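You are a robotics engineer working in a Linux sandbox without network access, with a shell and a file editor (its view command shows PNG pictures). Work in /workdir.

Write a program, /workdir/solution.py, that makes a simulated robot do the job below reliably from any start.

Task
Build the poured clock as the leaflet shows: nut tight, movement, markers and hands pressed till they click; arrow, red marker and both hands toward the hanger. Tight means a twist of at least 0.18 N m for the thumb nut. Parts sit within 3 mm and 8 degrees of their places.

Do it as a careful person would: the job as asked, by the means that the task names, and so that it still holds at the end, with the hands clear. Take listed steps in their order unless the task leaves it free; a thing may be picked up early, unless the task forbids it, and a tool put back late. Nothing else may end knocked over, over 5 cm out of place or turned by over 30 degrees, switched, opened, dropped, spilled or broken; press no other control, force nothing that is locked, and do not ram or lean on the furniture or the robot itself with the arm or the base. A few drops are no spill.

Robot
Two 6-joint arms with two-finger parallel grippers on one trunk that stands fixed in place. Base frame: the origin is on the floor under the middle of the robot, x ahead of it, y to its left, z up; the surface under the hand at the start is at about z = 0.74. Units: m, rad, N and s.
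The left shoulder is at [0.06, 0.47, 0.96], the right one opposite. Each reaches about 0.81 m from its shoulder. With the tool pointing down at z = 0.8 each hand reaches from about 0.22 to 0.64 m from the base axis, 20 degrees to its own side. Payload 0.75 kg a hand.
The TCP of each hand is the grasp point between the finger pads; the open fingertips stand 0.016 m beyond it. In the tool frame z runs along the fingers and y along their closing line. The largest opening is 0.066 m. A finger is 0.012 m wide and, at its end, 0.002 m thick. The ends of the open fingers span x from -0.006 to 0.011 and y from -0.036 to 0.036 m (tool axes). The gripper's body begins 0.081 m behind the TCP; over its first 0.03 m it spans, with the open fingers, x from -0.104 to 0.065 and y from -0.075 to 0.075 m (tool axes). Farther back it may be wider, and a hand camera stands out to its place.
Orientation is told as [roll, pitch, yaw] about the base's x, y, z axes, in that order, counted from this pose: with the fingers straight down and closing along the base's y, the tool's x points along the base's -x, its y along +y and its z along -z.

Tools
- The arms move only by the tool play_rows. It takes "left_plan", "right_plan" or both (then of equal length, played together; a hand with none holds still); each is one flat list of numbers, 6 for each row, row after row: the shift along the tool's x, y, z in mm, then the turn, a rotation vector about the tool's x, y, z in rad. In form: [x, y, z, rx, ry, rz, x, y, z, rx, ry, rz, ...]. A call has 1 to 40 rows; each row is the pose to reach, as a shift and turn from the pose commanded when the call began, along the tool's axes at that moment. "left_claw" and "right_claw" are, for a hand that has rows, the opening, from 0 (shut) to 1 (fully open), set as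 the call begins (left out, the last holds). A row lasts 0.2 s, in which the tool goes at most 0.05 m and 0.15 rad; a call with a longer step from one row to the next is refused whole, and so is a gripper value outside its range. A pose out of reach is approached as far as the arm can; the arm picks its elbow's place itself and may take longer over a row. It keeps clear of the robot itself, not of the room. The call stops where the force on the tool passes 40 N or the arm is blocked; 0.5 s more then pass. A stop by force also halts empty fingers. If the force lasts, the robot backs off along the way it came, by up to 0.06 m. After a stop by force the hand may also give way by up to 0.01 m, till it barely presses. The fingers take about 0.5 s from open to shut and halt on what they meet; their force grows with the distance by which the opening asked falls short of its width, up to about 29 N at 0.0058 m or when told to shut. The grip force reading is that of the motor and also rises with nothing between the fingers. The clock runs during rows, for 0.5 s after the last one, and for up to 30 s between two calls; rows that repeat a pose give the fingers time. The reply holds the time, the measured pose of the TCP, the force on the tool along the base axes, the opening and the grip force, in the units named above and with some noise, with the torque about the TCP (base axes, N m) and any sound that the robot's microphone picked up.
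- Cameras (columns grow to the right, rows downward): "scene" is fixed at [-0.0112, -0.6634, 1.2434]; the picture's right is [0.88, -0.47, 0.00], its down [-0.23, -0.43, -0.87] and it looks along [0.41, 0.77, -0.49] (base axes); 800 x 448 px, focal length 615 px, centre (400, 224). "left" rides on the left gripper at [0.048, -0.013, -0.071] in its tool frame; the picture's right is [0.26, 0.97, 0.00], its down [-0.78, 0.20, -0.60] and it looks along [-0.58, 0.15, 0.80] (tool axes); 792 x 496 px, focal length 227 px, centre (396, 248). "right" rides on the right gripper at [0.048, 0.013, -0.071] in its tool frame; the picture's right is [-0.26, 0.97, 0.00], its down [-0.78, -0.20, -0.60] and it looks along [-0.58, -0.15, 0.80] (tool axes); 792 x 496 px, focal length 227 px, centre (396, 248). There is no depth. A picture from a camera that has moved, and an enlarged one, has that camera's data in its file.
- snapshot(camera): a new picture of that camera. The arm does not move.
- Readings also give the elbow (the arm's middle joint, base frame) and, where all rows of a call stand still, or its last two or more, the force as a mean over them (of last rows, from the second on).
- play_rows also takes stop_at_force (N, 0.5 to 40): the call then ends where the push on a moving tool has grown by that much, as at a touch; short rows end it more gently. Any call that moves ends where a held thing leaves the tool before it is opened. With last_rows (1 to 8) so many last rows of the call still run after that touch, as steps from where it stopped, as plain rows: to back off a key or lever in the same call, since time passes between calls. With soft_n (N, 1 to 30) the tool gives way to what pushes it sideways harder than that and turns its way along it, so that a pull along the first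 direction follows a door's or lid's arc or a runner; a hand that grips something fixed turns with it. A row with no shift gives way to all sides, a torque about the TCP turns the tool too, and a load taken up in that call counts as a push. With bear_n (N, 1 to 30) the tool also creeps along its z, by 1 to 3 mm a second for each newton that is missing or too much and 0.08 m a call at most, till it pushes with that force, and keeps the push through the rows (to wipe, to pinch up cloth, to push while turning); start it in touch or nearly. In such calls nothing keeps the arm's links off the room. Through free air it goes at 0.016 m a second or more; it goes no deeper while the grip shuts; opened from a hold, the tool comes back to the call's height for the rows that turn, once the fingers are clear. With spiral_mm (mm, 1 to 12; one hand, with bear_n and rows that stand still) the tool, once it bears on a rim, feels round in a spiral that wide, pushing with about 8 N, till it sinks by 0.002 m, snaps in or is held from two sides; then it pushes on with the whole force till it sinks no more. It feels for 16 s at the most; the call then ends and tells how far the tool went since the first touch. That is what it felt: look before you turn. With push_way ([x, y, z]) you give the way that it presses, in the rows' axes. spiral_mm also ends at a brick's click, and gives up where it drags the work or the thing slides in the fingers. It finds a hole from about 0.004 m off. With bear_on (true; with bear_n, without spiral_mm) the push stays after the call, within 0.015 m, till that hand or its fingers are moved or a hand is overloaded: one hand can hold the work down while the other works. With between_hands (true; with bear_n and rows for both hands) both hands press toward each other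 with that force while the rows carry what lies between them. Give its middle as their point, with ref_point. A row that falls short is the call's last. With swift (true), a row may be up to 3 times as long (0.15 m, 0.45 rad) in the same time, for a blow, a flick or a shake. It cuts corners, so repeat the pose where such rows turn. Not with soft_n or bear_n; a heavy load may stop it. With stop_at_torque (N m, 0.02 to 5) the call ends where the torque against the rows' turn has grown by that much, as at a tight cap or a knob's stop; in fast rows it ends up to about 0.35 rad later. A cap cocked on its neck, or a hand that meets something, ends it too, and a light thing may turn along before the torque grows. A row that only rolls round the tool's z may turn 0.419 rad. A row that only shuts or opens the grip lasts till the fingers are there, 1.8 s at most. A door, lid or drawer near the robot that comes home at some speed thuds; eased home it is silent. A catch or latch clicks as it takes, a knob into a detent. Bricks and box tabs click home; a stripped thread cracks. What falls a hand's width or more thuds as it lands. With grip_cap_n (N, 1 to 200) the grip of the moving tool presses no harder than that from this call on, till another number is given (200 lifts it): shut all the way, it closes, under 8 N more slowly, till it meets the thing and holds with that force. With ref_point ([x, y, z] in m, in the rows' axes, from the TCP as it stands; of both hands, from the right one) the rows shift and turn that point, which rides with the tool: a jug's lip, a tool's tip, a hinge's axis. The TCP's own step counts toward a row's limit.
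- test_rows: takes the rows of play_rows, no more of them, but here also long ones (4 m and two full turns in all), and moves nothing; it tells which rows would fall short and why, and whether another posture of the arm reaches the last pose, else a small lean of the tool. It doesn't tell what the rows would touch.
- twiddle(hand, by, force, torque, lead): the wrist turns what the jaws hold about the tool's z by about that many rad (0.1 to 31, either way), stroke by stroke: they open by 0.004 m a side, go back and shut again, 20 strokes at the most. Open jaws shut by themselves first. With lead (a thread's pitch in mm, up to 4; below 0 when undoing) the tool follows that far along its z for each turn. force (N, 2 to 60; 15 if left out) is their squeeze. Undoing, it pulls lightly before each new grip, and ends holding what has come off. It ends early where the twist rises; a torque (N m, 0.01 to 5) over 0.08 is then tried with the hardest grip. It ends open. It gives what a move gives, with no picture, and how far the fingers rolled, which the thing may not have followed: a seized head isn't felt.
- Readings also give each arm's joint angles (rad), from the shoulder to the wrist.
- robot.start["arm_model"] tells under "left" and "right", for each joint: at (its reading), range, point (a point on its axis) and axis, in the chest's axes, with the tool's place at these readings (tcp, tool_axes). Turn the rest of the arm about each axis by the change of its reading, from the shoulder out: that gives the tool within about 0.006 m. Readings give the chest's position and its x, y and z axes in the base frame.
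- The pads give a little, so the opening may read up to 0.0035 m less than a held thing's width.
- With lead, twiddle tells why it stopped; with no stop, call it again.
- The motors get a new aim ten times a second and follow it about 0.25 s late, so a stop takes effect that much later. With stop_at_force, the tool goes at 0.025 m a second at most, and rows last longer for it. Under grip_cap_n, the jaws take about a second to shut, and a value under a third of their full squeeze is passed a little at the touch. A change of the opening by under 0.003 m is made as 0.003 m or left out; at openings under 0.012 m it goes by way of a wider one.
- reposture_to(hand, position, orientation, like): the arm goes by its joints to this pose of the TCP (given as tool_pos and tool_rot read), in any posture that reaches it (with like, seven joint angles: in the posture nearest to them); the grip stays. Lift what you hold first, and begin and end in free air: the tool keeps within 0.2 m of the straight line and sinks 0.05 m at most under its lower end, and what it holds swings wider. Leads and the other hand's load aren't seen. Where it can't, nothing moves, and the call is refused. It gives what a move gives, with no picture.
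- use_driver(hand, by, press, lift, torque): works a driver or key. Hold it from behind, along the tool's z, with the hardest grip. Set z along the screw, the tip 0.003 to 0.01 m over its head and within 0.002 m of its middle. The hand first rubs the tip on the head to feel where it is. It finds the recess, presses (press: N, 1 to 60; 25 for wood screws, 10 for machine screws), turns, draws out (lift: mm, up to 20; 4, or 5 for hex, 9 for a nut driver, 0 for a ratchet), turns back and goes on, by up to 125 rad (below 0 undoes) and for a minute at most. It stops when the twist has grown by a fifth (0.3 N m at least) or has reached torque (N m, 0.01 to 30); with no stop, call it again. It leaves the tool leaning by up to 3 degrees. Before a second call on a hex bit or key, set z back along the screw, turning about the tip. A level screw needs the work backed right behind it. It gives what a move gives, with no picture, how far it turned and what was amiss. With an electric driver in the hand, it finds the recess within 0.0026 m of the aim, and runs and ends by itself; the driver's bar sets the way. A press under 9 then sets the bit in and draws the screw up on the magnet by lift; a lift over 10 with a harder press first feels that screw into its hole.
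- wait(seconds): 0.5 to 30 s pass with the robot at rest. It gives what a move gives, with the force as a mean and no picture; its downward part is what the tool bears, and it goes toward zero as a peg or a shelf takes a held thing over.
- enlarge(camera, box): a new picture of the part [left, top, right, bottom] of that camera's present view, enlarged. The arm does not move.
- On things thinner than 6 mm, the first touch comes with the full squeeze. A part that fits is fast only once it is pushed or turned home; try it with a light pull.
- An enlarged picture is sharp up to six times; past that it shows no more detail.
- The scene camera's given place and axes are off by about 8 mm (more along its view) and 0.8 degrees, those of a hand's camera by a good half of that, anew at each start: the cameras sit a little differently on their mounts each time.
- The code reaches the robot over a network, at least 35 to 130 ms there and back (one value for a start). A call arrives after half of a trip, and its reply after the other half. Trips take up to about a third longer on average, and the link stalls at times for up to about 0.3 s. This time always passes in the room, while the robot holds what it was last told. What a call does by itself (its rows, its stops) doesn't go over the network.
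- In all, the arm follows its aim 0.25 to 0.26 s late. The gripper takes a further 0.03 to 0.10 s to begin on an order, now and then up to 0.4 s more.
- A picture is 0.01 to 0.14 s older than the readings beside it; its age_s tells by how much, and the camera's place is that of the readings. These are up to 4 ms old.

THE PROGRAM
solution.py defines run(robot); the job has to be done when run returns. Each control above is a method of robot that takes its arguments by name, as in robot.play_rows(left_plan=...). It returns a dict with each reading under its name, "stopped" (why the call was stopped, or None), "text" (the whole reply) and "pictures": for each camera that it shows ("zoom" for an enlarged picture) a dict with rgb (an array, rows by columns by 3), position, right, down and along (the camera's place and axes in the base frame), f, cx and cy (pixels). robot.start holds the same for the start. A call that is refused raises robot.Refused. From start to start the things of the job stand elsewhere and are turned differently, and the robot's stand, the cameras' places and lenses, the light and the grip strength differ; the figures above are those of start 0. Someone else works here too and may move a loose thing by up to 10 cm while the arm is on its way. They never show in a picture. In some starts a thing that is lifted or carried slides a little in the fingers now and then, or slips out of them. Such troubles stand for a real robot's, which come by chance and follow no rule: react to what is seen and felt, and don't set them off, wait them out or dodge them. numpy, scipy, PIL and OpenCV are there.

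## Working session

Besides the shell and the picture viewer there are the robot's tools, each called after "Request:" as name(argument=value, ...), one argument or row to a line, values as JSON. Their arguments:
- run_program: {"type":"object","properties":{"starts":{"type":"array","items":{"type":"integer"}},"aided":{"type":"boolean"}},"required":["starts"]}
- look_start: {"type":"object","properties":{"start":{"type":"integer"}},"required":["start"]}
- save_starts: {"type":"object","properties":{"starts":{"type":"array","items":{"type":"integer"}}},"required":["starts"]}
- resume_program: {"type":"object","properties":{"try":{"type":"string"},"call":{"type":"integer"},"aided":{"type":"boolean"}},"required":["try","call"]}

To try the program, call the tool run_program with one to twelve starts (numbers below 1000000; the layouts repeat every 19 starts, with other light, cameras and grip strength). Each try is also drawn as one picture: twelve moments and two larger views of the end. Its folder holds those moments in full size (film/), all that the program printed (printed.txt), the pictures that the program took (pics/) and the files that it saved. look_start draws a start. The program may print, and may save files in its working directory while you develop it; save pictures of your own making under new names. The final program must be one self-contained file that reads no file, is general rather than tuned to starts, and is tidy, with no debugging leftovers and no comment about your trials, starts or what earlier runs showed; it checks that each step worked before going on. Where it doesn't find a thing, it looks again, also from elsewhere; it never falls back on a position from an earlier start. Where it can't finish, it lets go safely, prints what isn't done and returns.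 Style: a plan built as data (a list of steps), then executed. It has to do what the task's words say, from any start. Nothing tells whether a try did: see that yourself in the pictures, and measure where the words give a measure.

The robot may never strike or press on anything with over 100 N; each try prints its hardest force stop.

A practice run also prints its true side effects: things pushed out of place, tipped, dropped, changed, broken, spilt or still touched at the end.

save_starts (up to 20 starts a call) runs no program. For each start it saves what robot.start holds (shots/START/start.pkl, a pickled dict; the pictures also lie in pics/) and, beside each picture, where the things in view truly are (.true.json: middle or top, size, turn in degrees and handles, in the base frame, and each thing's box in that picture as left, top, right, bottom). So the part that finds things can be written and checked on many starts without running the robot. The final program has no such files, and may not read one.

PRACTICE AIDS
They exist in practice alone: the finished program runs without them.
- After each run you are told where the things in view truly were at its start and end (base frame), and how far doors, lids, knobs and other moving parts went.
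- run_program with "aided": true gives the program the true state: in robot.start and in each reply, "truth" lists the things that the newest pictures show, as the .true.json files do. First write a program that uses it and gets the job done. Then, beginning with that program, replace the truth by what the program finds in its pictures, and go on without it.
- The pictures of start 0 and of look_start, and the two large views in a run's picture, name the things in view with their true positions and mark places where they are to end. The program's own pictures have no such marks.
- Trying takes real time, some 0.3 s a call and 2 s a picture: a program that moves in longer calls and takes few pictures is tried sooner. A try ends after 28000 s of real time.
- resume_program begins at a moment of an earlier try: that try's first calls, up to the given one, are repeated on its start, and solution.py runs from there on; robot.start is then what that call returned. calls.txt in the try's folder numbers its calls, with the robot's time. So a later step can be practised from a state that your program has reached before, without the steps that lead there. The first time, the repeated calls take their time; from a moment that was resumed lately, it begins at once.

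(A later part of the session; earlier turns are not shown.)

View /workdir/pics/m.png

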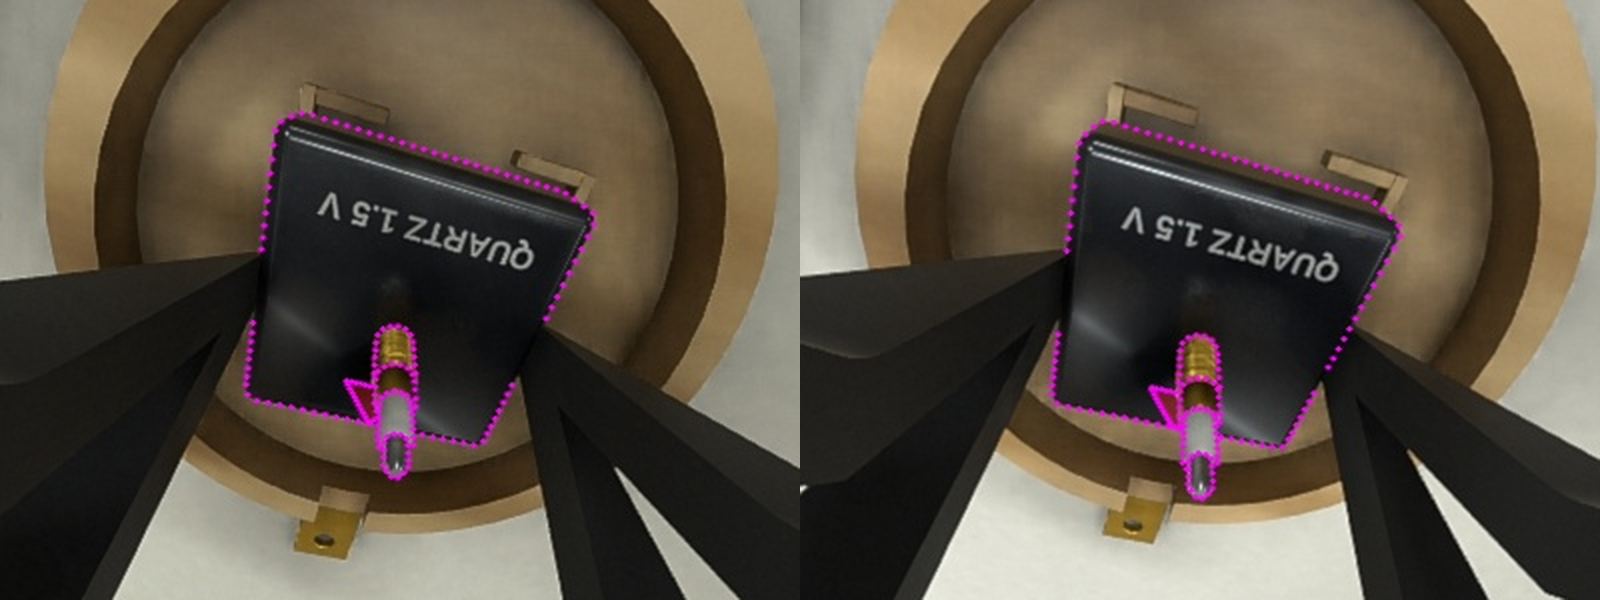

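```bash
cd /workdir && for s in 40 41 42 43 45 46 47 48 49 50 51; do echo "$s pecks: $(awk '/==== STEP/{if(s>=9)printf "%d/%d ",n,p; s=$5;n=0;p=0} /PECK/{n++} /  push (22|30|38|20|28)/{p++} END{printf "%d/%d",n,p}' runs/037_start$s/log.txt) pops $(grep -c 'pop' runs/037_start$s/log.txt)"; done; awk '/STEP 4/,0' runs/037_start44/log.txt | grep -v "dial \[" | cut -c1-170 | sed -E 's/ +/ /g' | head -24; awk '/STEP 8/,/STEP 9/' runs/037_start51/log.txt | grep "nut\|nip" | grep -v spot | cut -c1-150 | sed -E 's/ +/ /g'; grep -h "nip" runs/037_*/log.txt | cut -c1-150 | sed -E 's/ +/ /g'
```

```text
40 pecks: 1/1 1/1 1/1 1/1 2/1 1/1 1/1 2/1 1/1 1/1 1/4 1/1 1/1 1/1 pops 0
41 pecks: 1/1 1/1 1/1 1/1 1/1 1/1 1/1 1/1 1/1 1/1 1/1 1/1 1/2 1/1 pops 0
42 pecks: 1/1 1/1 1/1 1/1 1/1 1/1 1/1 2/1 1/1 1/1 1/1 2/1 1/1 1/1 pops 0
43 pecks: 2/1 1/1 1/1 1/1 4/1 2/1 1/1 1/1 1/1 1/1 1/1 1/1 1/1 1/1 pops 1
45 pecks: 1/1 1/0 1/1 1/1 1/1 2/1 1/1 1/1 1/1 2/1 1/1 1/1 1/1 1/1 pops 0
46 pecks: 1/1 1/1 1/1 1/1 2/1 3/1 1/1 1/1 1/1 1/1 2/1 1/1 7/3 1/1 pops 0
47 pecks: 2/0 1/1 1/1 1/1 1/1 4/1 1/1 1/1 1/1 1/1 2/1 2/1 1/1 1/2 pops 0
48 pecks: 2/1 2/1 1/1 1/1 1/1 2/1 1/1 1/1 2/1 1/1 2/1 2/1 1/1 1/1 pops 0
49 pecks: 2/1 2/1 1/1 1/1 1/1 2/1 1/1 2/1 1/1 1/1 3/1 1/1 3/1 1/1 pops 0
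50 pecks: 1/1 1/1 1/1 1/1 2/1 2/1 1/1 1/1 1/1 1/1 1/1 1/1 1/1 1/1 pops 0
51 pecks: 1/1 1/1 1/1 1/1 1/1 3/1 1/1 1/1 1/1 1/1 6/1 1/1 2/1 3/1 pops 0
[73 96s] ==== STEP 4 lay the dial on the case
[82 106s] take [-0.3 -0.7 -0.4] mm [ 0.2 0.1 -0.4] deg F[0.5, 0.9, 0.2] w25.2
[84 107s] dial to seat [147. 307.8 60.4] mm [ 0.3 -0.6 -28.1] deg
[85 110s] !! play_rows None stopped in row 10 (left hand): the held thing left the tool; the commanded pose is now the measured one
[85 110s] >>>> lay the dial on the case: stopped in row 10 (left hand): the held thing left the tool; the commanded pose is now the measured one
[88 113s] recovered
[90 116s] dial None
[94 119s] checked dial False [75.1 92.6 -7.9] mm [ -8.2 6. -15.3] deg [([0.418, 0.084, 0.761], -73.0, 10, [0.728, 0.794], [0.2, 0.2, 0.017])] [([0.365, 0.001, 0.753
[94 119s] chose dial 8
[102 129s] take [ 0.6 -0.3 -0.4] mm [0.1 0. 0. ] deg F[-2.7, 1.1, -0.6] w38.3
[102 129s] >>>> lay the dial on the case: the fingers missed what they were to take
[104 132s] recovered
[106 136s] checked dial False [72.9 90.7 -7.2] mm [ -8.6 5.9 -19. ] deg [([0.416, 0.082, 0.761], -77.0, 10, [0.728, 0.795], [0.2, 0.2, 0.017])] [([0.365, 0.001, 0.75
[106 136s] chose dial 7
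[117 150s] take [ 0.6 -1.5 0.3] mm [-0.4 0.2 0.6] deg F[1.6, -1.8, -0.6] w38.3
[117 150s] >>>> lay the dial on the case: the fingers missed what they were to take
[119 152s] recovered
[121 157s] checked dial False [75.8 97.4 -8.2] mm [ -8.2 5.7 -14.1] deg [([0.418, 0.089, 0.761], -72.0, 10, [0.728, 0.793], [0.2, 0.2, 0.017])] [([0.365, 0.001, 0.75
[121 157s] chose dial 5
[129 165s] take [0.9 0.6 0.3] mm [-0.1 -0.1 0.1] deg F[-1.1, 2.8, -1.0] w38.3
[129 165s] >>>> lay the dial on the case: the fingers missed what they were to take
[131 167s] recovered
[133 169s] checked dial False [77.1 92.6 -8. ] mm [ -8.2 5.8 -17.5] deg [([0.42, 0.084, 0.761], -75.0, 10, [0.728, 0.793], [0.2, 0.2, 0.017])] [([0.364, -0.001, 0.75
[133 169s] chose dial 8
[132 174s] ==== STEP 8 tighten the thumb nut
[135 185s] nut [-0.5 -0. 11.8] twist -0.11
[143 199s] nut [-0.2 -0. 10.7] twist -0.13
[150 210s] nut [-0.1 -0.1 9.7] twist -0.11
[157 220s] nut [-0.1 0. 8.6] twist -0.08
[164 232s] nut [-0.3 0. 7.7] twist -0.04
[175 247s] nut [-0.3 0.1 6.4] twist -0.11
[182 258s] nut [-0.4 0.1 5.4] twist -0.05
[190 272s] nut [-0.6 0.2 4.2] twist -0.09
[207 287s] nip False friction 0.125 twists [0.07, 0.09, 0.18, 0.15, -0.1, 0.03, 0.11, 0.07, 0.11, 0.09]
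[210 290s] nut [-0.5 -0.4 4.6] twist -0.16
[215 295s] >>>> tighten the thumb nut: the fingers missed the nut
[221 309s] nut [-0.6 0.1 4.5] twist -0.09
[235 321s] nip True friction 0.15 twists [-0.13, 0.1, -0.01, 0.34, 0.48, 0.1, 0.03, 0.37, 0.47, 0.46]
[560 684s] nip True friction 0.11499999999999999 twists [-0.04, -0.12, -0.03, -0.25, 0.19, 0.05, 0.38, 0.33, 0.43, 0.48]
[393 492s] nip True friction 0.1 twists [-0.08, -0.13, 0.03, 0.03, -0.12, 0.04, 0.08, 0.38, 0.49]
[287 404s] nip True friction 0.125 twists [-0.08, 0.06, -0.04, 0.02, -0.29, 0.05, 0.03, 0.38, 0.51]
[209 315s] nip True friction 0.135 twists [0.17, 0.13, -0.24, 0.0, 0.09, 0.3, 0.32, 0.35, 0.49, 0.42]
[206 303s] nip True friction 0.06 twists [-0.05, 0.09, -0.06, 0.01, -0.15, -0.01, -0.02, 0.38, 0.4]
[259 338s] nip True friction 0.07500000000000001 twists [-0.04, -0.13, 0.04, -0.18, -0.25, 0.02, -0.15, 0.44, 0.47]
[227 340s] nip True friction 0.1 twists [-0.1, -0.1, -0.14, 0.08, -0.39, 0.15, 0.09, 0.43, 0.52]
[223 318s] nip True friction 0.09 twists [-0.05, -0.08, 0.03, -0.05, 0.12, 0.0, 0.38, 0.32, 0.45]
[206 303s] nip True friction 0.095 twists [-0.1, 0.01, -0.28, -0.02, 0.0, 0.24, 0.14, 0.45, 0.55]
[202 311s] nip True friction 0.10500000000000001 twists [-0.09, 0.02, -0.01, 0.06, -0.31, 0.14, 0.04, 0.38, 0.42]
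[207 287s] nip False friction 0.125 twists [0.07, 0.09, 0.18, 0.15, -0.1, 0.03, 0.11, 0.07, 0.11, 0.09]
[235 321s] nip True friction 0.15 twists [-0.13, 0.1, -0.01, 0.34, 0.48, 0.1, 0.03, 0.37, 0.47, 0.46]
```

```bash
cd /workdir && ls && wc -l src/*.py dev/*.py && cat build.sh && cat dev/x.py && ls runs | tail -30
```

```text
__pycache__
an1.py
an2.py
an3.py
an4.py
an5.py
an6.py
an6b.py
an6c.py
an7.py
build.sh
dev
mont.py
pics
runs
shots
solution.py
src
src_v1
src_v2
src_v3
src_v4
src_v5
start0
survey.py
t1.py
t2.py
   118 src/a_geom.py
   310 src/c_view.py
   195 src/d1_dial.py
   174 src/d2_things.py
   332 src/e_arm.py
   256 src/f_cell.py
   292 src/g_steps.py
   411 src/h_parts.py
    49 src/z_plan.py
    27 dev/band.py
    72 dev/base.py
    22 dev/dims.py
    19 dev/e1.py
    24 dev/e2.py
    18 dev/e3.py
    35 dev/e4.py
    15 dev/e5.py
    20 dev/e6.py
   206 dev/harness.py
    21 dev/o.py
    22 dev/off.py
    17 dev/presses.py
    16 dev/t1.py
    30 dev/t2.py
    14 dev/t3.py
    21 dev/t4.py
    13 dev/t5.py
    31 dev/viz.py
     3 dev/x.py
    17 dev/x1.py
    16 dev/x10.py
    21 dev/x11.py
    12 dev/x12.py
    14 dev/x13.py
    30 dev/x14.py
    41 dev/x2.py
    16 dev/x3.py
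    24 dev/x4.py
    26 dev/x5.py
    17 dev/x6.py
    26 dev/x7.py
    15 dev/x8.py
    17 dev/x9.py
  3075 total
#!/bin/bash
# ./build.sh            -> final solution.py
# ./build.sh dev/x.py   -> solution.py with harness + experiment
cd /workdir
if [ -z "$1" ]; then cat src/*.py > solution.py; else cat src/*.py dev/harness.py "$@" > solution.py; fi
python3 -m py_compile solution.py && wc -l solution.py
def experiment(robot):
    LIMIT[0] = 1300
    full(robot)
031_start23
031_start24
031_start26
031_start27
031_start31
031_start32
032_start24
033_start24
034_start1
034_start10
034_start11
034_start14
034_start15
034_start3
034_start6
034_start9
035_start9
036_start3
037_start40
037_start41
037_start42
037_start43
037_start44
037_start45
037_start46
037_start47
037_start48
037_start49
037_start50
037_start51
```

```bash
cd /workdir && cat src/a_geom.py src/e_arm.py
```

```text
"""Builds the poured clock with two soft arms, guided by the cameras on the hands."""
import itertools

import cv2
import numpy as np
from scipy.spatial.transform import Rotation

MM = 0.001
DEG = np.pi / 180
UP = np.array([0.0, 0.0, 1.0])
TOOL_DOWN = np.diag([-1.0, 1.0, -1.0])


class Trouble(Exception):
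    """Something did not go as it should; the step may be tried again."""


# ---------------------------------------------------------------- geometry

def turn(vector):
    return cv2.Rodrigues(np.asarray(vector, float))[0]


def turn_z(angle):
    return turn([0.0, 0.0, angle])


def turn_of(matrix):
    return Rotation.from_matrix(matrix).as_rotvec()


def frame(rotation=np.eye(3), place=(0.0, 0.0, 0.0)):
    pose = np.eye(4)
    pose[:3, :3], pose[:3, 3] = rotation, place
    return pose


def inverse(pose):
    return frame(pose[:3, :3].T, -pose[:3, :3].T @ pose[:3, 3])


def apply(pose, points):
    return np.asarray(points) @ pose[:3, :3].T + pose[:3, 3]


def shifted(pose, shift):
    return frame(pose[:3, :3], pose[:3, 3] + shift)


def raised(pose, height):
    return shifted(pose, height * UP)


def nudged(pose, step):
    """The pose after a shift and a turn about its own origin, both along the outer axes."""
    return frame(turn(step[3:]) @ pose[:3, :3], pose[:3, 3] + step[:3])


def gap(pose, goal):
    """The step that nudges pose into goal."""
    return np.r_[goal[:3, 3] - pose[:3, 3], turn_of(goal[:3, :3] @ pose[:3, :3].T)]


def heading(pose):
    return np.arctan2(pose[1, 0], pose[0, 0])


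def tilt(pose):
    return np.arccos(np.clip(pose[2, 2], -1, 1))


def level(place, angle=0.0):
    return frame(turn_z(angle), place)


def levelled(pose, height):
    return level([pose[0, 3], pose[1, 3], height], heading(pose))


def level_at(pose):
    return levelled(pose, pose[2, 3])


def resting(pose):
    """A thing that seems nearly level is taken to stand flat."""
    return level_at(pose) if tilt(pose) < 4 * DEG else pose


def wrap(angle):
    return (angle + np.pi) % (2 * np.pi) - np.pi


def bearing(vector):
    return np.arctan2(vector[1], vector[0])


def way(angle):
    return np.array([np.cos(angle), np.sin(angle), 0.0])


def length(vector):
    return np.linalg.norm(vector, axis=-1)


def cross_matrix(v):
    return np.array([[0, -v[2], v[1]], [v[2], 0, -v[0]], [-v[1], v[0], 0]])


def lever(offset):
    """Maps a shift and turn at one point to the shift and turn at a point offset from it."""
    matrix = np.eye(6)
    matrix[:3, 3:] = -cross_matrix(offset)
    return matrix


def in_axes(rotation):
    return np.kron(np.eye(2), rotation)


# ---------------------------------------------------------------- the arms

MOVING = [0, 1, 3, 4, 5, 6]
FINE = [1, 3, 4, 5]
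GRIPPER_BODY = np.vstack([block((-104, 65), (-30, 30), (-81, -111)), block((-25, 25), (-75, 75), (-81, -111))]) * MM


def near_trunk(tool):
    """By how much the gripper's body comes too near to the robot's own platform."""
    corners = apply(tool, GRIPPER_BODY)
    return max(np.minimum(0.16 - corners[:, 0], 0.9 - corners[:, 2]).max(), 0.0)


class Chain:
    """The kinematics that the robot states for one arm."""

    def __init__(self, model, chest):
        self.zero = np.array(model["at"])[MOVING]
        self.limits = np.array(model["range"])[MOVING]
        self.points = apply(chest, np.array(model["point"])[MOVING])
        axes = np.array(model["axis"])[MOVING] @ chest[:3, :3].T
        self.axes = axes / length(axes)[:, None]
        self.end = chest @ frame(Rotation.from_matrix(np.array(model["tool_axes"]).T).as_matrix(), model["tcp"])

    def forward(self, joints):
        """The tool's pose and its rates of change with the joints."""
        pose, axes, points = np.eye(4), [], []
        for axis, point, angle in zip(self.axes, self.points, joints - self.zero):
            axes.append(pose[:3, :3] @ axis)
            points.append(pose[:3, :3] @ point + pose[:3, 3])
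            rotation = turn(axis * angle)
            pose = pose @ frame(rotation, point - rotation @ point)
        pose = pose @ self.end
        return pose, np.hstack([np.cross(axes, pose[:3, 3] - np.array(points)), axes]).T

    def solve(self, goal, joints):
        """Joint angles near the given ones that bring the tool to goal, and whether they do."""
        joints = joints.copy()
        for _ in range(40):
            pose, rates = self.forward(joints)
            miss = gap(pose, goal)
            if np.abs(miss).max() < 1e-5:
                return joints, True
            step = np.linalg.solve(rates.T @ rates + 1e-5 * np.eye(6), rates.T @ miss)
            joints += step * min(1.0, 0.4 / np.abs(step).max())
            joints[2] = max(joints[2], 0.05)
        return joints, False


def read_pose(reply, side):
    rotation = Rotation.from_euler("xyz", reply[side + "_tool_rot"]).as_matrix() @ TOOL_DOWN
    return frame(rotation, reply[side + "_tool_pos"])


def picture_pose(picture):
    axes = np.array([picture["right"], picture["down"], picture["along"]]).T
    return frame(Rotation.from_matrix(axes).as_matrix(), picture["position"])


class Arm:
    """One arm: its self-calibration, its friction model and its moves, all in true room coordinates."""

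    FULL_OPENING = 0.066
    STIFFNESS = np.array([43, 265, 227, 10.4, 37, 10.4])
    # Spread of the unknowns: joint offsets, shift of the arm, play between flange and fingers.
    ERROR_SPREAD = np.array([0.02] * 3 + [0.07] * 3 + [0.008] * 3 + [0.0007] * 3 + [0.005] * 3)

    def __init__(self, robot, side, link):
        start = robot.start
        self.side, self.link = side, link
        self.chain = Chain(start["arm_model"][side], frame(np.array(start["chest axes"]).T, start["chest position"]))
        self.shoulder = self.chain.points[1]
        self.errors = np.zeros(15)
        self.sightings = []
        self.take_reading(start)
        self.mount = inverse(read_pose(start, side)) @ picture_pose(start["pictures"][side])
        self.nominal_mount = self.mount
        self.focal = start["pictures"][side]["f"]
        self.picture_size = np.array(start["pictures"][side]["rgb"].shape[1::-1])
        self.command = None
        self.droop = np.array([0, 0.042, 0.035, 0, 0, 0])
        self.wander = np.zeros(6)

    def take_reading(self, reply):
        self.joints = self.chain.solve(read_pose(reply, self.side), np.array(reply[self.side + "_joint angles"])[MOVING])[0]
        self.opening = reply[self.side + "_width"]
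        self.twist = reply[self.side + "_ft_torque"][2]

    # ----- true kinematics

    def tool_at(self, joints):
        pose = self.chain.forward(joints + self.errors[:6])[0]
        return shifted(pose, self.errors[6:9]) @ nudged(np.eye(4), self.errors[9:])

    @property
    def tool(self):
        return self.tool_at(self.joints)

    def joints_for(self, tool, near):
        flange = shifted(tool @ inverse(nudged(np.eye(4), self.errors[9:])), -self.errors[6:9])
        joints, solved = self.chain.solve(flange, near + self.errors[:6])
        return joints - self.errors[:6], solved

    def posture(self, tool):
        """Joint angles for a tool pose with the elbow up, or None if it is out of comfortable reach."""
        wrist = tool[:3, 3] - 0.2 * tool[:3, 2] - self.shoulder
        if not 0.17 < length(wrist) < 0.592 or near_trunk(tool):
            return None
        hand = np.sign(self.chain.axes[0, 2])
        swing = bearing(self.chain.points[4] - self.shoulder)
        seed = np.array([self.chain.zero[0] + hand * wrap(bearing(wrist) - swing), 0.4, 1.5, 0.0, 1.2, 0.0])
        seed[5] = gap(self.tool_at(seed), tool)[3:] @ self.chain.forward(seed)[1][3:, 5]
        joints, solved = self.joints_for(tool, seed)
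        joints[5] = wrap(joints[5])
        inside = (joints > self.chain.limits[:, 0] + 0.15).all() and (joints < self.chain.limits[:, 1] - 0.15).all()
        return joints if solved and inside and joints[4] > 0.2 else None

    def learn(self, sighting, height, name):
        """Refines the calibration with a level thing at a known height; one name means one place."""
        self.sightings.append((name, height, sighting.view.joints, sighting.local, sighting.information))
        places = {label: levelled(self.tool_at(joints) @ self.mount @ local, z) for label, z, joints, local, _ in self.sightings}
        names, places = list(places), list(places.values())
        for _ in range(4):
            size = 15 + 3 * len(names)
            normal = np.diag(np.r_[self.ERROR_SPREAD ** -2.0, np.ones(size - 15)])
            pull = np.r_[-self.errors / self.ERROR_SPREAD ** 2, np.zeros(size - 15)]
            for label, _, joints, local, information in self.sightings:
                k = names.index(label)
                flange, joint_rates = self.chain.forward(joints + self.errors[:6])
                tool = self.tool_at(joints)
                camera = tool @ self.mount
                pose = camera @ local
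                from_tool = lever(pose[:3, 3] - tool[:3, 3])
                rates = np.zeros((6, size))
                rates[:, :15] = np.hstack([from_tool @ joint_rates, np.eye(6)[:, :3], from_tool @ in_axes(flange[:3, :3])])
                rates[[0, 1, 5], 15 + 3 * k + np.arange(3)] = -1
                axes = in_axes(camera[:3, :3])
                doubt = (axes @ np.linalg.inv(information + belief([50] * 6)) @ axes.T
                         + from_tool @ np.linalg.inv(belief([0.4, 0.4, 0.4, 0.15, 0.15, 0.15])) @ from_tool.T)
                miss = gap(pose, places[k])
                weight = np.linalg.inv(doubt)
                if len(self.sightings) > 5:
                    weight /= np.sqrt(1 + miss @ weight @ miss / 20)
                normal += rates.T @ weight @ rates
                pull += rates.T @ weight @ miss
            step = np.linalg.solve(normal, pull)
            self.errors = self.errors + step[:15]
            places = [nudged(p, np.array([x, y, 0, 0, 0, a])) for p, (x, y, a) in zip(places, step[15:].reshape(-1, 3))]

    # ----- pictures

    def look(self, at=None, radius=None):
        """A picture; given a point and a radius, one enlarged around them."""
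        if at is not None:
            seen = apply(inverse(self.tool @ self.mount), at)
            half = max(radius * self.focal * length(seen) / max(seen[2], 0.02) ** 2, self.picture_size[1] / 12)
            half = half * self.picture_size / self.picture_size[1]
            if seen[2] > 0.02 and half[0] < 0.42 * self.picture_size[0]:
                middle = np.clip(seen[:2] / seen[2] * self.focal + self.picture_size / 2, half, self.picture_size - half)
                box = [int(round(v)) for v in (*(middle - half), *(middle + half))]
                return View(self.link("enlarge", camera=self.side, box=box)["pictures"]["zoom"], self)
        return View(self.link("snapshot", camera=self.side)["pictures"][self.side], self)

    # ----- moves

    def rates_at(self, joints, point):
        """How a point of the tool shifts and turns with the joints."""
        pose, rates = self.chain.forward(joints + self.errors[:6])
        return lever(pose[:3, :3] @ point) @ rates

    def sag(self, joints):
        """By how much the command must lead each joint to bear the arm's weight."""
        return self.droop * self.rates_at(joints, [0, 0, -0.2])[2]

    def band(self, joints):
        """Half the width of the band in which friction holds each joint still."""
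        return np.array([4.5, 4 + 23 * abs(self.rates_at(joints, [0, 0, -0.2])[2, 1]), 10, 2.2, 2, 4]) * 0.001

    def anchor(self):
        """Gives the arm an absolute command, so that the commanded pose is known again."""
        pose = self.chain.forward(self.joints + self.sag(self.joints))[0]
        self.link("reposture_to", hand=self.side, position=pose[:3, 3].tolist(),
                  orientation=Rotation.from_matrix(pose[:3, :3] @ TOOL_DOWN).as_euler("xyz").tolist())
        self.command, self.wander = pose, np.zeros(6)

    def play(self, poses, opening=None, **options):
        """Plays commanded poses as rows and tells whether all were in reach; after a stop the commanded pose is not known."""
        commands = [self.command]
        for pose in poses:
            before, step = commands[-1], gap(commands[-1], pose)
            count = int(max(length(step[:3]) / 0.049, length(step[3:]) / 0.148)) + 1
            commands += [nudged(before, step * (k + 1) / count) for k in range(count)]
        for first in range(1, len(commands), 40):
            steps = [in_axes(self.command[:3, :3].T) @ gap(self.command, pose) for pose in commands[first:first + 40]]
            arguments = {self.side + "_plan": (steps / np.repeat([MM, 1], 3)).ravel().tolist(), **options}
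            if opening is not None:
                arguments[self.side + "_claw"] = float(np.clip(opening / self.FULL_OPENING, 0, 1))
            reply = self.link("play_rows", **arguments)
            self.command = commands[first:first + 40][-1]
            if reply["stopped"]:
                self.command = None
                raise Trouble(reply["stopped"])
            if "out of reach" in reply["text"]:
                self.command = None
                return False
        return True

    def follow(self, path, opening=None, free=True, pause=0):
        """Drags the joints along a path against gravity and friction; those with no way to go rest mid-band.

        The motors' aim wanders as the arm moves; in free air, where the joints end tells by how much."""
        if self.command is None:
            self.anchor()
        start, commands = self.joints, [self.command]
        at, side, run, wander = start.copy(), np.zeros(6), np.zeros(6), self.wander
        for joints in path:
            moves = np.abs(joints - at) > 0.0006
            run = np.where(moves, np.abs(joints - at) + run * (np.sign(joints - at) == side), run)
            side, at = np.where(moves, np.sign(joints - at), side), np.where(moves, joints, at)
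            band = self.band(at)
            aim = at + self.sag(at) + wander + side * band
            commands.append(self.chain.forward(aim)[0])
            wander = wander * np.exp(-length(gap(*commands[-2:])[:3]) / 0.06)
        if self.play(commands[1:] + commands[-1:] * pause, opening) and free:
            lead = aim - self.joints - self.sag(self.joints)
            dragged = np.where((side == 0) & (np.abs(self.joints - start) > 0.0015), 0.5 * np.sign(self.joints - start), 0)
            sure = (side != 0) & ((len(path) < 3) | (run > 0.008))
            seen = np.clip(wander, lead - band, lead + band) - dragged * band * [1, 1, 1, 0, 0, 0]
            wander = wander + 0.6 * (np.where(sure, lead - side * band, seen) - wander)
            if len(path) > 4:
                self.droop += np.where(sure & (self.droop > 0), -0.25 * np.clip(wander, -0.006, 0.006), 0)
        self.wander = wander
        if np.abs(wander).max() > 0.02:
            self.command = None

    def path_through(self, goals, pace):
        """Joint angles, one set per row, along straight lines through the goals."""
        path, pose, joints = [], self.tool, self.joints
        for goal in goals:
            step = gap(pose, goal)
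            end = self.posture(goal)
            roll = 0.0
            if end is not None and length(step[3:]) > 1.0:
                roll = end[5] - joints[5]
                roll *= np.sign(self.chain.forward(joints)[1][3:, 5] @ pose[:3, 2])
                step = gap(pose, goal @ frame(turn_z(-roll)))
            count = int(max(length(step[:3]) / pace, (length(step[3:]) + abs(roll)) / 0.125)) + 1
            for share in np.arange(1, count + 1) / count:
                joints, solved = self.joints_for(nudged(pose, step * share) @ frame(turn_z(roll * share)), joints)
                if not solved:
                    raise Trouble(f"the {self.side} arm does not reach that far")
                path.append(joints)
            pose = goal
        return path

    def move(self, *goals, pace=0.04, **options):
        """Moves the tool along straight lines; pace is the longest step of a row."""
        path = self.path_through(goals, pace)
        self.follow(path, pause=int(pace > 0.02 and len(path) > 2), **options)

    def miss(self, goal, point):
        return gap(self.tool @ frame(place=point), goal @ frame(place=point))

    def correction(self, goal, point):
        """The joint step that brings a point of the tool to its place at the goal.

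        Where they can, the shoulder and the wrist do it alone: the other joints then rest mid-band and hold still."""
        rates, miss, step = self.rates_at(self.joints, point), self.miss(goal, point), np.zeros(6)
        step[FINE] = np.linalg.solve(rates[np.ix_([0, 1, 2, 5], FINE)], miss[[0, 1, 2, 5]])
        step[5] *= abs(step[5]) > 0.004
        if length((miss - rates @ step)[3:]) > 2 * DEG:
            return self.joints_for(goal, self.joints)[0] - self.joints
        return step

    def settle(self, goal, point, aside, height):
        """Corrects the pose till a point of the tool is that near to its place at the goal."""
        for _ in range(5):
            miss = self.miss(goal, point)
            if length(miss[:2]) < aside and abs(miss[2]) < height and length(miss[3:]) < 2.5 * DEG:
                return
            before = self.tool
            self.follow([self.joints + self.correction(goal, point)])
            if -miss[2] > height + 2 * MM and gap(self.tool, before)[2] < 0.5 * MM:
                raise Trouble("the fingers meet something on their way down")

    def line_up(self, goal, point, height, aside):
        """Hovers about that high, where lowering the shoulder alone brings a point of the tool to its place at the goal."""
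        for attempt in range(9):
            miss, arc = self.miss(goal, point), self.rates_at(self.joints, point)[:3, 1]
            clear = 0.6 * height < -miss[2] < height + 5 * MM
            true = length(miss[:3] - arc * miss[2] / arc[2]) < aside * (1 + attempt / 12)
            if clear and true and abs(miss[5]) < 0.7 * DEG and length(miss[3:]) < 2.5 * DEG:
                return
            step = self.correction(goal, point)
            step[1] += height / arc[2]
            step[1] *= not (clear and abs(step[1]) < 0.007)
            self.follow([self.joints + step])

    def lower(self, goal, point, beyond):
        """Lowers a point of the tool to beyond its height at the goal, by the shoulder alone."""
        drop = apply(goal, point)[2] - beyond - apply(self.tool, point)[2]
        step = np.eye(6)[1] * drop / self.rates_at(self.joints, point)[2, 1]
        self.follow([self.joints + step / 2, self.joints + step], free=False)

    def push(self, point, *forces, toward=None, opening=None):
        """Bears straight down with a point of the tool, with one force after another; the last one stays.

        Given a pose toward which to slide, the wrist urges the point that way."""
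        if self.command is None:
            self.anchor()
        rates, rest = self.rates_at(self.joints, point), self.joints + self.sag(self.joints) + self.wander
        if toward is not None:
            rest[3:5] += 1.5 * np.linalg.solve(rates[:2, 3:5], self.miss(toward, point)[:2])
        bends = np.outer(forces, -rates[2] / self.STIFFNESS)
        bends[:, 1] += self.band(self.joints)[1] * np.tanh(bends[:, 1] / 0.004)
        self.play([self.chain.forward(rest + bend)[0] for bend in bends], opening)

    def roll(self, angle, pace=0.41, **options):
        """Turns the last joint alone, clockwise as the camera sees it; tells whether it was stopped."""
        if self.command is None:
            self.anchor()
        count = int(abs(angle) / pace) + 1
        rows = [v for k in range(count) for v in (0.0, 0.0, 0.0, 0.0, 0.0, float(angle * (k + 1) / count))]
        stopped = bool(self.link("play_rows", **{self.side + "_plan": rows}, **options)["stopped"])
        self.command = None if stopped else self.command @ frame(turn_z(angle))
        return stopped

    def grip(self, opening, **options):
        if self.command is None:
            self.anchor()
        self.play([self.command], opening, **options)
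```

```bash
cd /workdir && cat src/f_cell.py
```

```text
# ---------------------------------------------------------------- the work cell

TRAVEL = 0.845
CARRY = 0.817
PADS = np.array([PAD_MIDDLE, 0, TIP])
TIPS = np.array([0, 0, TIP])


def hand_pose(point, angle, pitch=0.0, lean=0.0):
    """Tool pose with the middle of the pads' ends at a point.

    The camera looks toward angle; pitch swings the fingers that way and lean rolls them to its left."""
    rotation = turn_z(angle) @ turn([0, -pitch, 0]) @ turn([lean, 0, 0]) @ TOOL_DOWN
    return frame(rotation, np.asarray(point) - rotation @ PADS)


def looking(tool):
    """The way in which the hand's camera looks."""
    return bearing(-tool[:3, 0])


def outward(arm, point):
    return bearing(point - arm.shoulder)


def viewing_pose(arm, target, distance, twist=0.0, pitch=0.0):
    """A reachable tool pose from which the camera sees the target clear of the fingers."""
    for swing in sorted(np.arange(0, 70, 5) * DEG, key=lambda swing: abs(swing - pitch)):
        rotation = turn_z(outward(arm, target)) @ turn([0, -swing, 0]) @ turn_z(twist) @ TOOL_DOWN
        pose = frame(rotation, target - rotation @ (arm.mount[:3, 3] + distance * np.array([-0.16, 0, 0.99])))
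        if arm.posture(pose) is not None:
            return pose
    raise Trouble(f"the {arm.side} arm cannot look there")


def travel(arm, *goals, height=TRAVEL, **options):
    """Goes to the first goal over everything on the table, then on through the others."""
    def lifted(pose):
        return raised(pose, max(0.0, height - apply(pose, TIPS)[2]))

    here, there = arm.tool, goals[0]
    near = length((there - here)[:2, 3]) < 0.015 and length(gap(here, there)[3:]) < 0.3
    route = [] if near else [lifted(pose) for pose in (here, there) if lifted(pose)[2, 3] > pose[2, 3] + 1 * MM]
    arm.move(*route, *goals, **options)


class Load:
    """A thing in an arm's fingers, and where it was taken from."""

    def __init__(self, arm, name, shape, height, origin):
        self.arm, self.name, self.shape, self.height, self.origin = arm, name, shaded(shape), height, origin
        self.held = self.taken = inverse(arm.tool) @ origin
        self.width = arm.opening

    @property
    def pose(self):
        return self.arm.tool @ self.held

    @property
    def point(self):
        return self.held[:3, 3]

    def tool_for(self, place):
        return place @ inverse(self.held)

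    def height_over(self, place):
        return (self.pose[:3, 3] - place[:3, 3]) @ place[:3, 2]

    def refit(self, view):
        """Measures anew how the thing sits in the fingers."""
        camera = inverse(self.arm.mount)
        start, expected = camera @ self.held, camera @ self.taken
        firm, slid = belief([2, 1, 1.5, 1, 2, 4], camera[:3, :3]), belief([4, 1, 4, 2, 12, 10], camera[:3, :3])
        best = None
        for prior, shift in ((firm, 0), (firm, 2.5), (firm, -2.5), (slid, 0), (slid, 2), (slid, -2), (slid, 5), (slid, -5)):
            seen = fit_outline(view, self.shape, shifted(start, [0, shift * MM, 0]), expected, prior, 2 * MM)
            if best is None or seen.quality > best.quality + 0.08:
                best = seen
            if best.quality > 0.75:
                break
        if best.quality < 0.45 or self.arm.opening < self.width - 3 * MM:
            raise Trouble(f"the {self.name} does not sit right in the fingers")
        self.held = best.in_hand
        return best


class Cell:
    """The robot, and what is known about the things on its table."""

    def __init__(self, robot):
        self.robot = robot
        self.left, self.right = self.arms = [Arm(robot, side, self.link) for side in ("left", "right")]
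        self.snaps = self.pops = self.fast = 0
        self.pattern = self.load = None
        self.dial = self.case = self.stand = self.tray_edge = None
        self.parts, self.spots, self.filled = [], [], []
        self.troubled, self.last_seen, self.tried, self.turns = False, None, [], []

    def link(self, name, **arguments):
        try:
            reply = getattr(self.robot, name)(**arguments)
        except self.robot.Refused as refusal:
            raise Trouble(f"{name} was refused: {refusal}") from None
        for arm in self.arms:
            if arm.side + "_tool_pos" in reply:
                arm.take_reading(reply)
        heard = str(reply.get("heard"))
        self.snaps += heard.count("snap") + heard.count("click")
        self.pops += heard.count("pop")
        return reply

    @property
    def clicked(self):
        """Whether one more part is fast than before this step; a pop means that one has come loose again."""
        return self.snaps - self.pops > self.fast

    def confirm_click(self, name):
        if not self.clicked:
            raise Trouble(f"the {name} does not click home")
        self.fast = self.snaps = self.snaps - self.pops
        self.pops = 0

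    def choose(self, name, grasps, cost):
        """The cheapest way to take a thing; those that were tried in this step count as dearer."""
        best = min(grasps, key=lambda grasp: cost(grasp) + 1.5 * self.tried.count(grasp))
        if cost(best) == np.inf:
            raise Trouble(f"the {name} is out of reach")
        self.tried.append(best)
        return best

    def park(self, arm):
        place = np.array([0.33, arm.shoulder[1] * 0.9, 0.95])
        if length(apply(arm.tool, TIPS) - place) > 0.03:
            travel(arm, hand_pose(place, outward(arm, place)))

    def use(self, arm):
        """Takes the other arm out of this one's way."""
        self.park(self.left if arm is self.right else self.right)
        return arm

    def search(self, arm, name, spots, height, places, fit, size):
        """Looks from above at one spot after another till the thing is found and fitted."""
        for x, y in spots if self.last_seen is None else [self.last_seen[:2, 3], *spots]:
            spot = np.array([x, y, height])
            travel(arm, viewing_pose(arm, spot, 0.31))
            for place in places(arm.look(), spot, 0.25)[:2]:
                for twist, pitch in ((0, 0), (1.2, 0), (0, 0.5)):
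                    try:
                        travel(arm, viewing_pose(arm, place, 0.17 + 1.4 * size, twist, pitch))
                    except Trouble:
                        continue
                    view = arm.look(place, size + 0.03)
                    nearer = places(view, place, size + 0.08)
                    if not len(nearer):
                        break
                    place = nearer[0]
                    seen = fit(view, place)
                    if seen:
                        return seen
        raise Trouble(f"the {name} is not to be found")

    def let_go(self, arm, opening, rise=0.035):
        arm.grip(opening)
        self.load = None
        arm.move(raised(arm.tool, rise), pace=0.02)

    def put_down(self, place):
        load = self.load
        travel(load.arm, load.tool_for(raised(place, 15 * MM)), height=CARRY + max(0.0, apply(load.arm.tool, TIPS)[2] - load.pose[2, 3]))
        load.arm.move(load.tool_for(place), pace=0.005, free=False)
        self.let_go(load.arm, load.width + 14 * MM)

    def recover(self):
        """Puts back what is held, or notes where it was lost, and lifts both hands clear."""
        if self.load and self.load.arm.opening < self.load.width - 3 * MM:
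            self.last_seen = self.load.pose
        elif self.load:
            try:
                self.last_seen = self.load.origin
                self.put_down(self.load.origin)
            except Trouble as trouble:
                print(f"the {self.load.name} could not be put back: {trouble}")
        self.load = None
        for arm in self.arms:
            low = TRAVEL - apply(arm.tool, TIPS)[2]
            if low > 0.005:
                self.let_go(arm, max(arm.opening + 10 * MM, 0.03), low)


def approach(arm, guess, grasp_for, hovers, opening, locate, height=TRAVEL):
    """Comes down over a thing by stages and looks at each whether it is where it was last seen; gives its pose."""
    for _ in range(4):
        for hover in hovers:
            travel(arm, raised(grasp_for(guess), hover), height=height, opening=opening)
            before, guess = guess, locate(guess)
            if length((guess - before)[:2, 3]) > 6 * MM:
                break
        else:
            arm.settle(raised(grasp_for(guess), hover), PADS, 3 * MM, 5 * MM)
            return guess
    raise Trouble("the thing does not stay in its place")


def take(arm, grasp, width, squeeze=FULL_GRIP):
    """Goes down onto a grasp and shuts the fingers; checks that they hold something of that width."""
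    arm.move(raised(grasp, 1 * MM), pace=0.012)
    arm.settle(grasp, PADS, 1.5 * MM, 1.2 * MM)
    arm.push(PADS, 0)
    arm.grip(0, grip_cap_n=squeeze)
    if not -3.5 * MM < arm.opening - width < 1.5 * MM:
        arm.grip(width + 12 * MM)
        raise Trouble("the fingers missed what they were to take")


def feel_in(load, seat, mouth, depth, aside):
    """Lowers the load onto a pin or socket whose mouth is that high over the seat; lifts it off again unless it sinks that deep."""
    arm, goal = load.arm, load.tool_for(shifted(seat, mouth * UP + aside))
    arm.line_up(goal, load.point, 3 * MM, 0.5 * MM)
    arm.lower(goal, load.point, 4 * MM)
    if load.height_over(seat) > mouth - depth - 0.8 * MM and length(arm.miss(goal, load.point)[:2]) < 2 * MM:
        arm.push(load.point, 4, 8, toward=goal)
    if load.height_over(seat) < mouth - depth:
        return True
    arm.lower(goal, load.point, -6 * MM)
    return False


def set_in(cell, look, mouth, depth):
    """Feels the load into its seat, at more and more distance from where it seems to be; look gives the seat's pose."""
    for attempt in range(16):
        aside = 0.4 * MM * np.sqrt(max(attempt - 2, 0)) * way(2.4 * attempt)
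        if feel_in(cell.load, look(), mouth, depth, aside) or cell.clicked:
            return
    raise Trouble(f"the {cell.load.name} does not find its seat")


def press(cell, arm, point, *forces):
    """Presses with a point of the tool, harder and harder, till something clicks."""
    snaps = cell.snaps
    for force in forces:
        if cell.snaps == snaps and not cell.clicked:
            arm.push(point, 0.3 * force, 0.65 * force, force, force, 0.5 * force, 0)


def press_on(cell, arm, top, opening, *forces):
    """Presses on a top with the fingertips, turned as they are."""
    corner = PADS + [np.clip(-0.04 * arm.tool[2, 0], -5 * MM, 5 * MM), 0, 0]
    goal = shifted(arm.tool, top - apply(arm.tool, corner))
    cell.turns.append(("press", arm.side, looking(arm.tool)))
    arm.move(raised(goal, 7 * MM), pace=0.012, opening=opening)
    arm.line_up(goal, corner, 4 * MM, 1.2 * MM)
    arm.lower(goal, corner, 4 * MM)
    press(cell, arm, corner, *forces)
    arm.move(raised(arm.tool, 0.03), pace=0.02)
```

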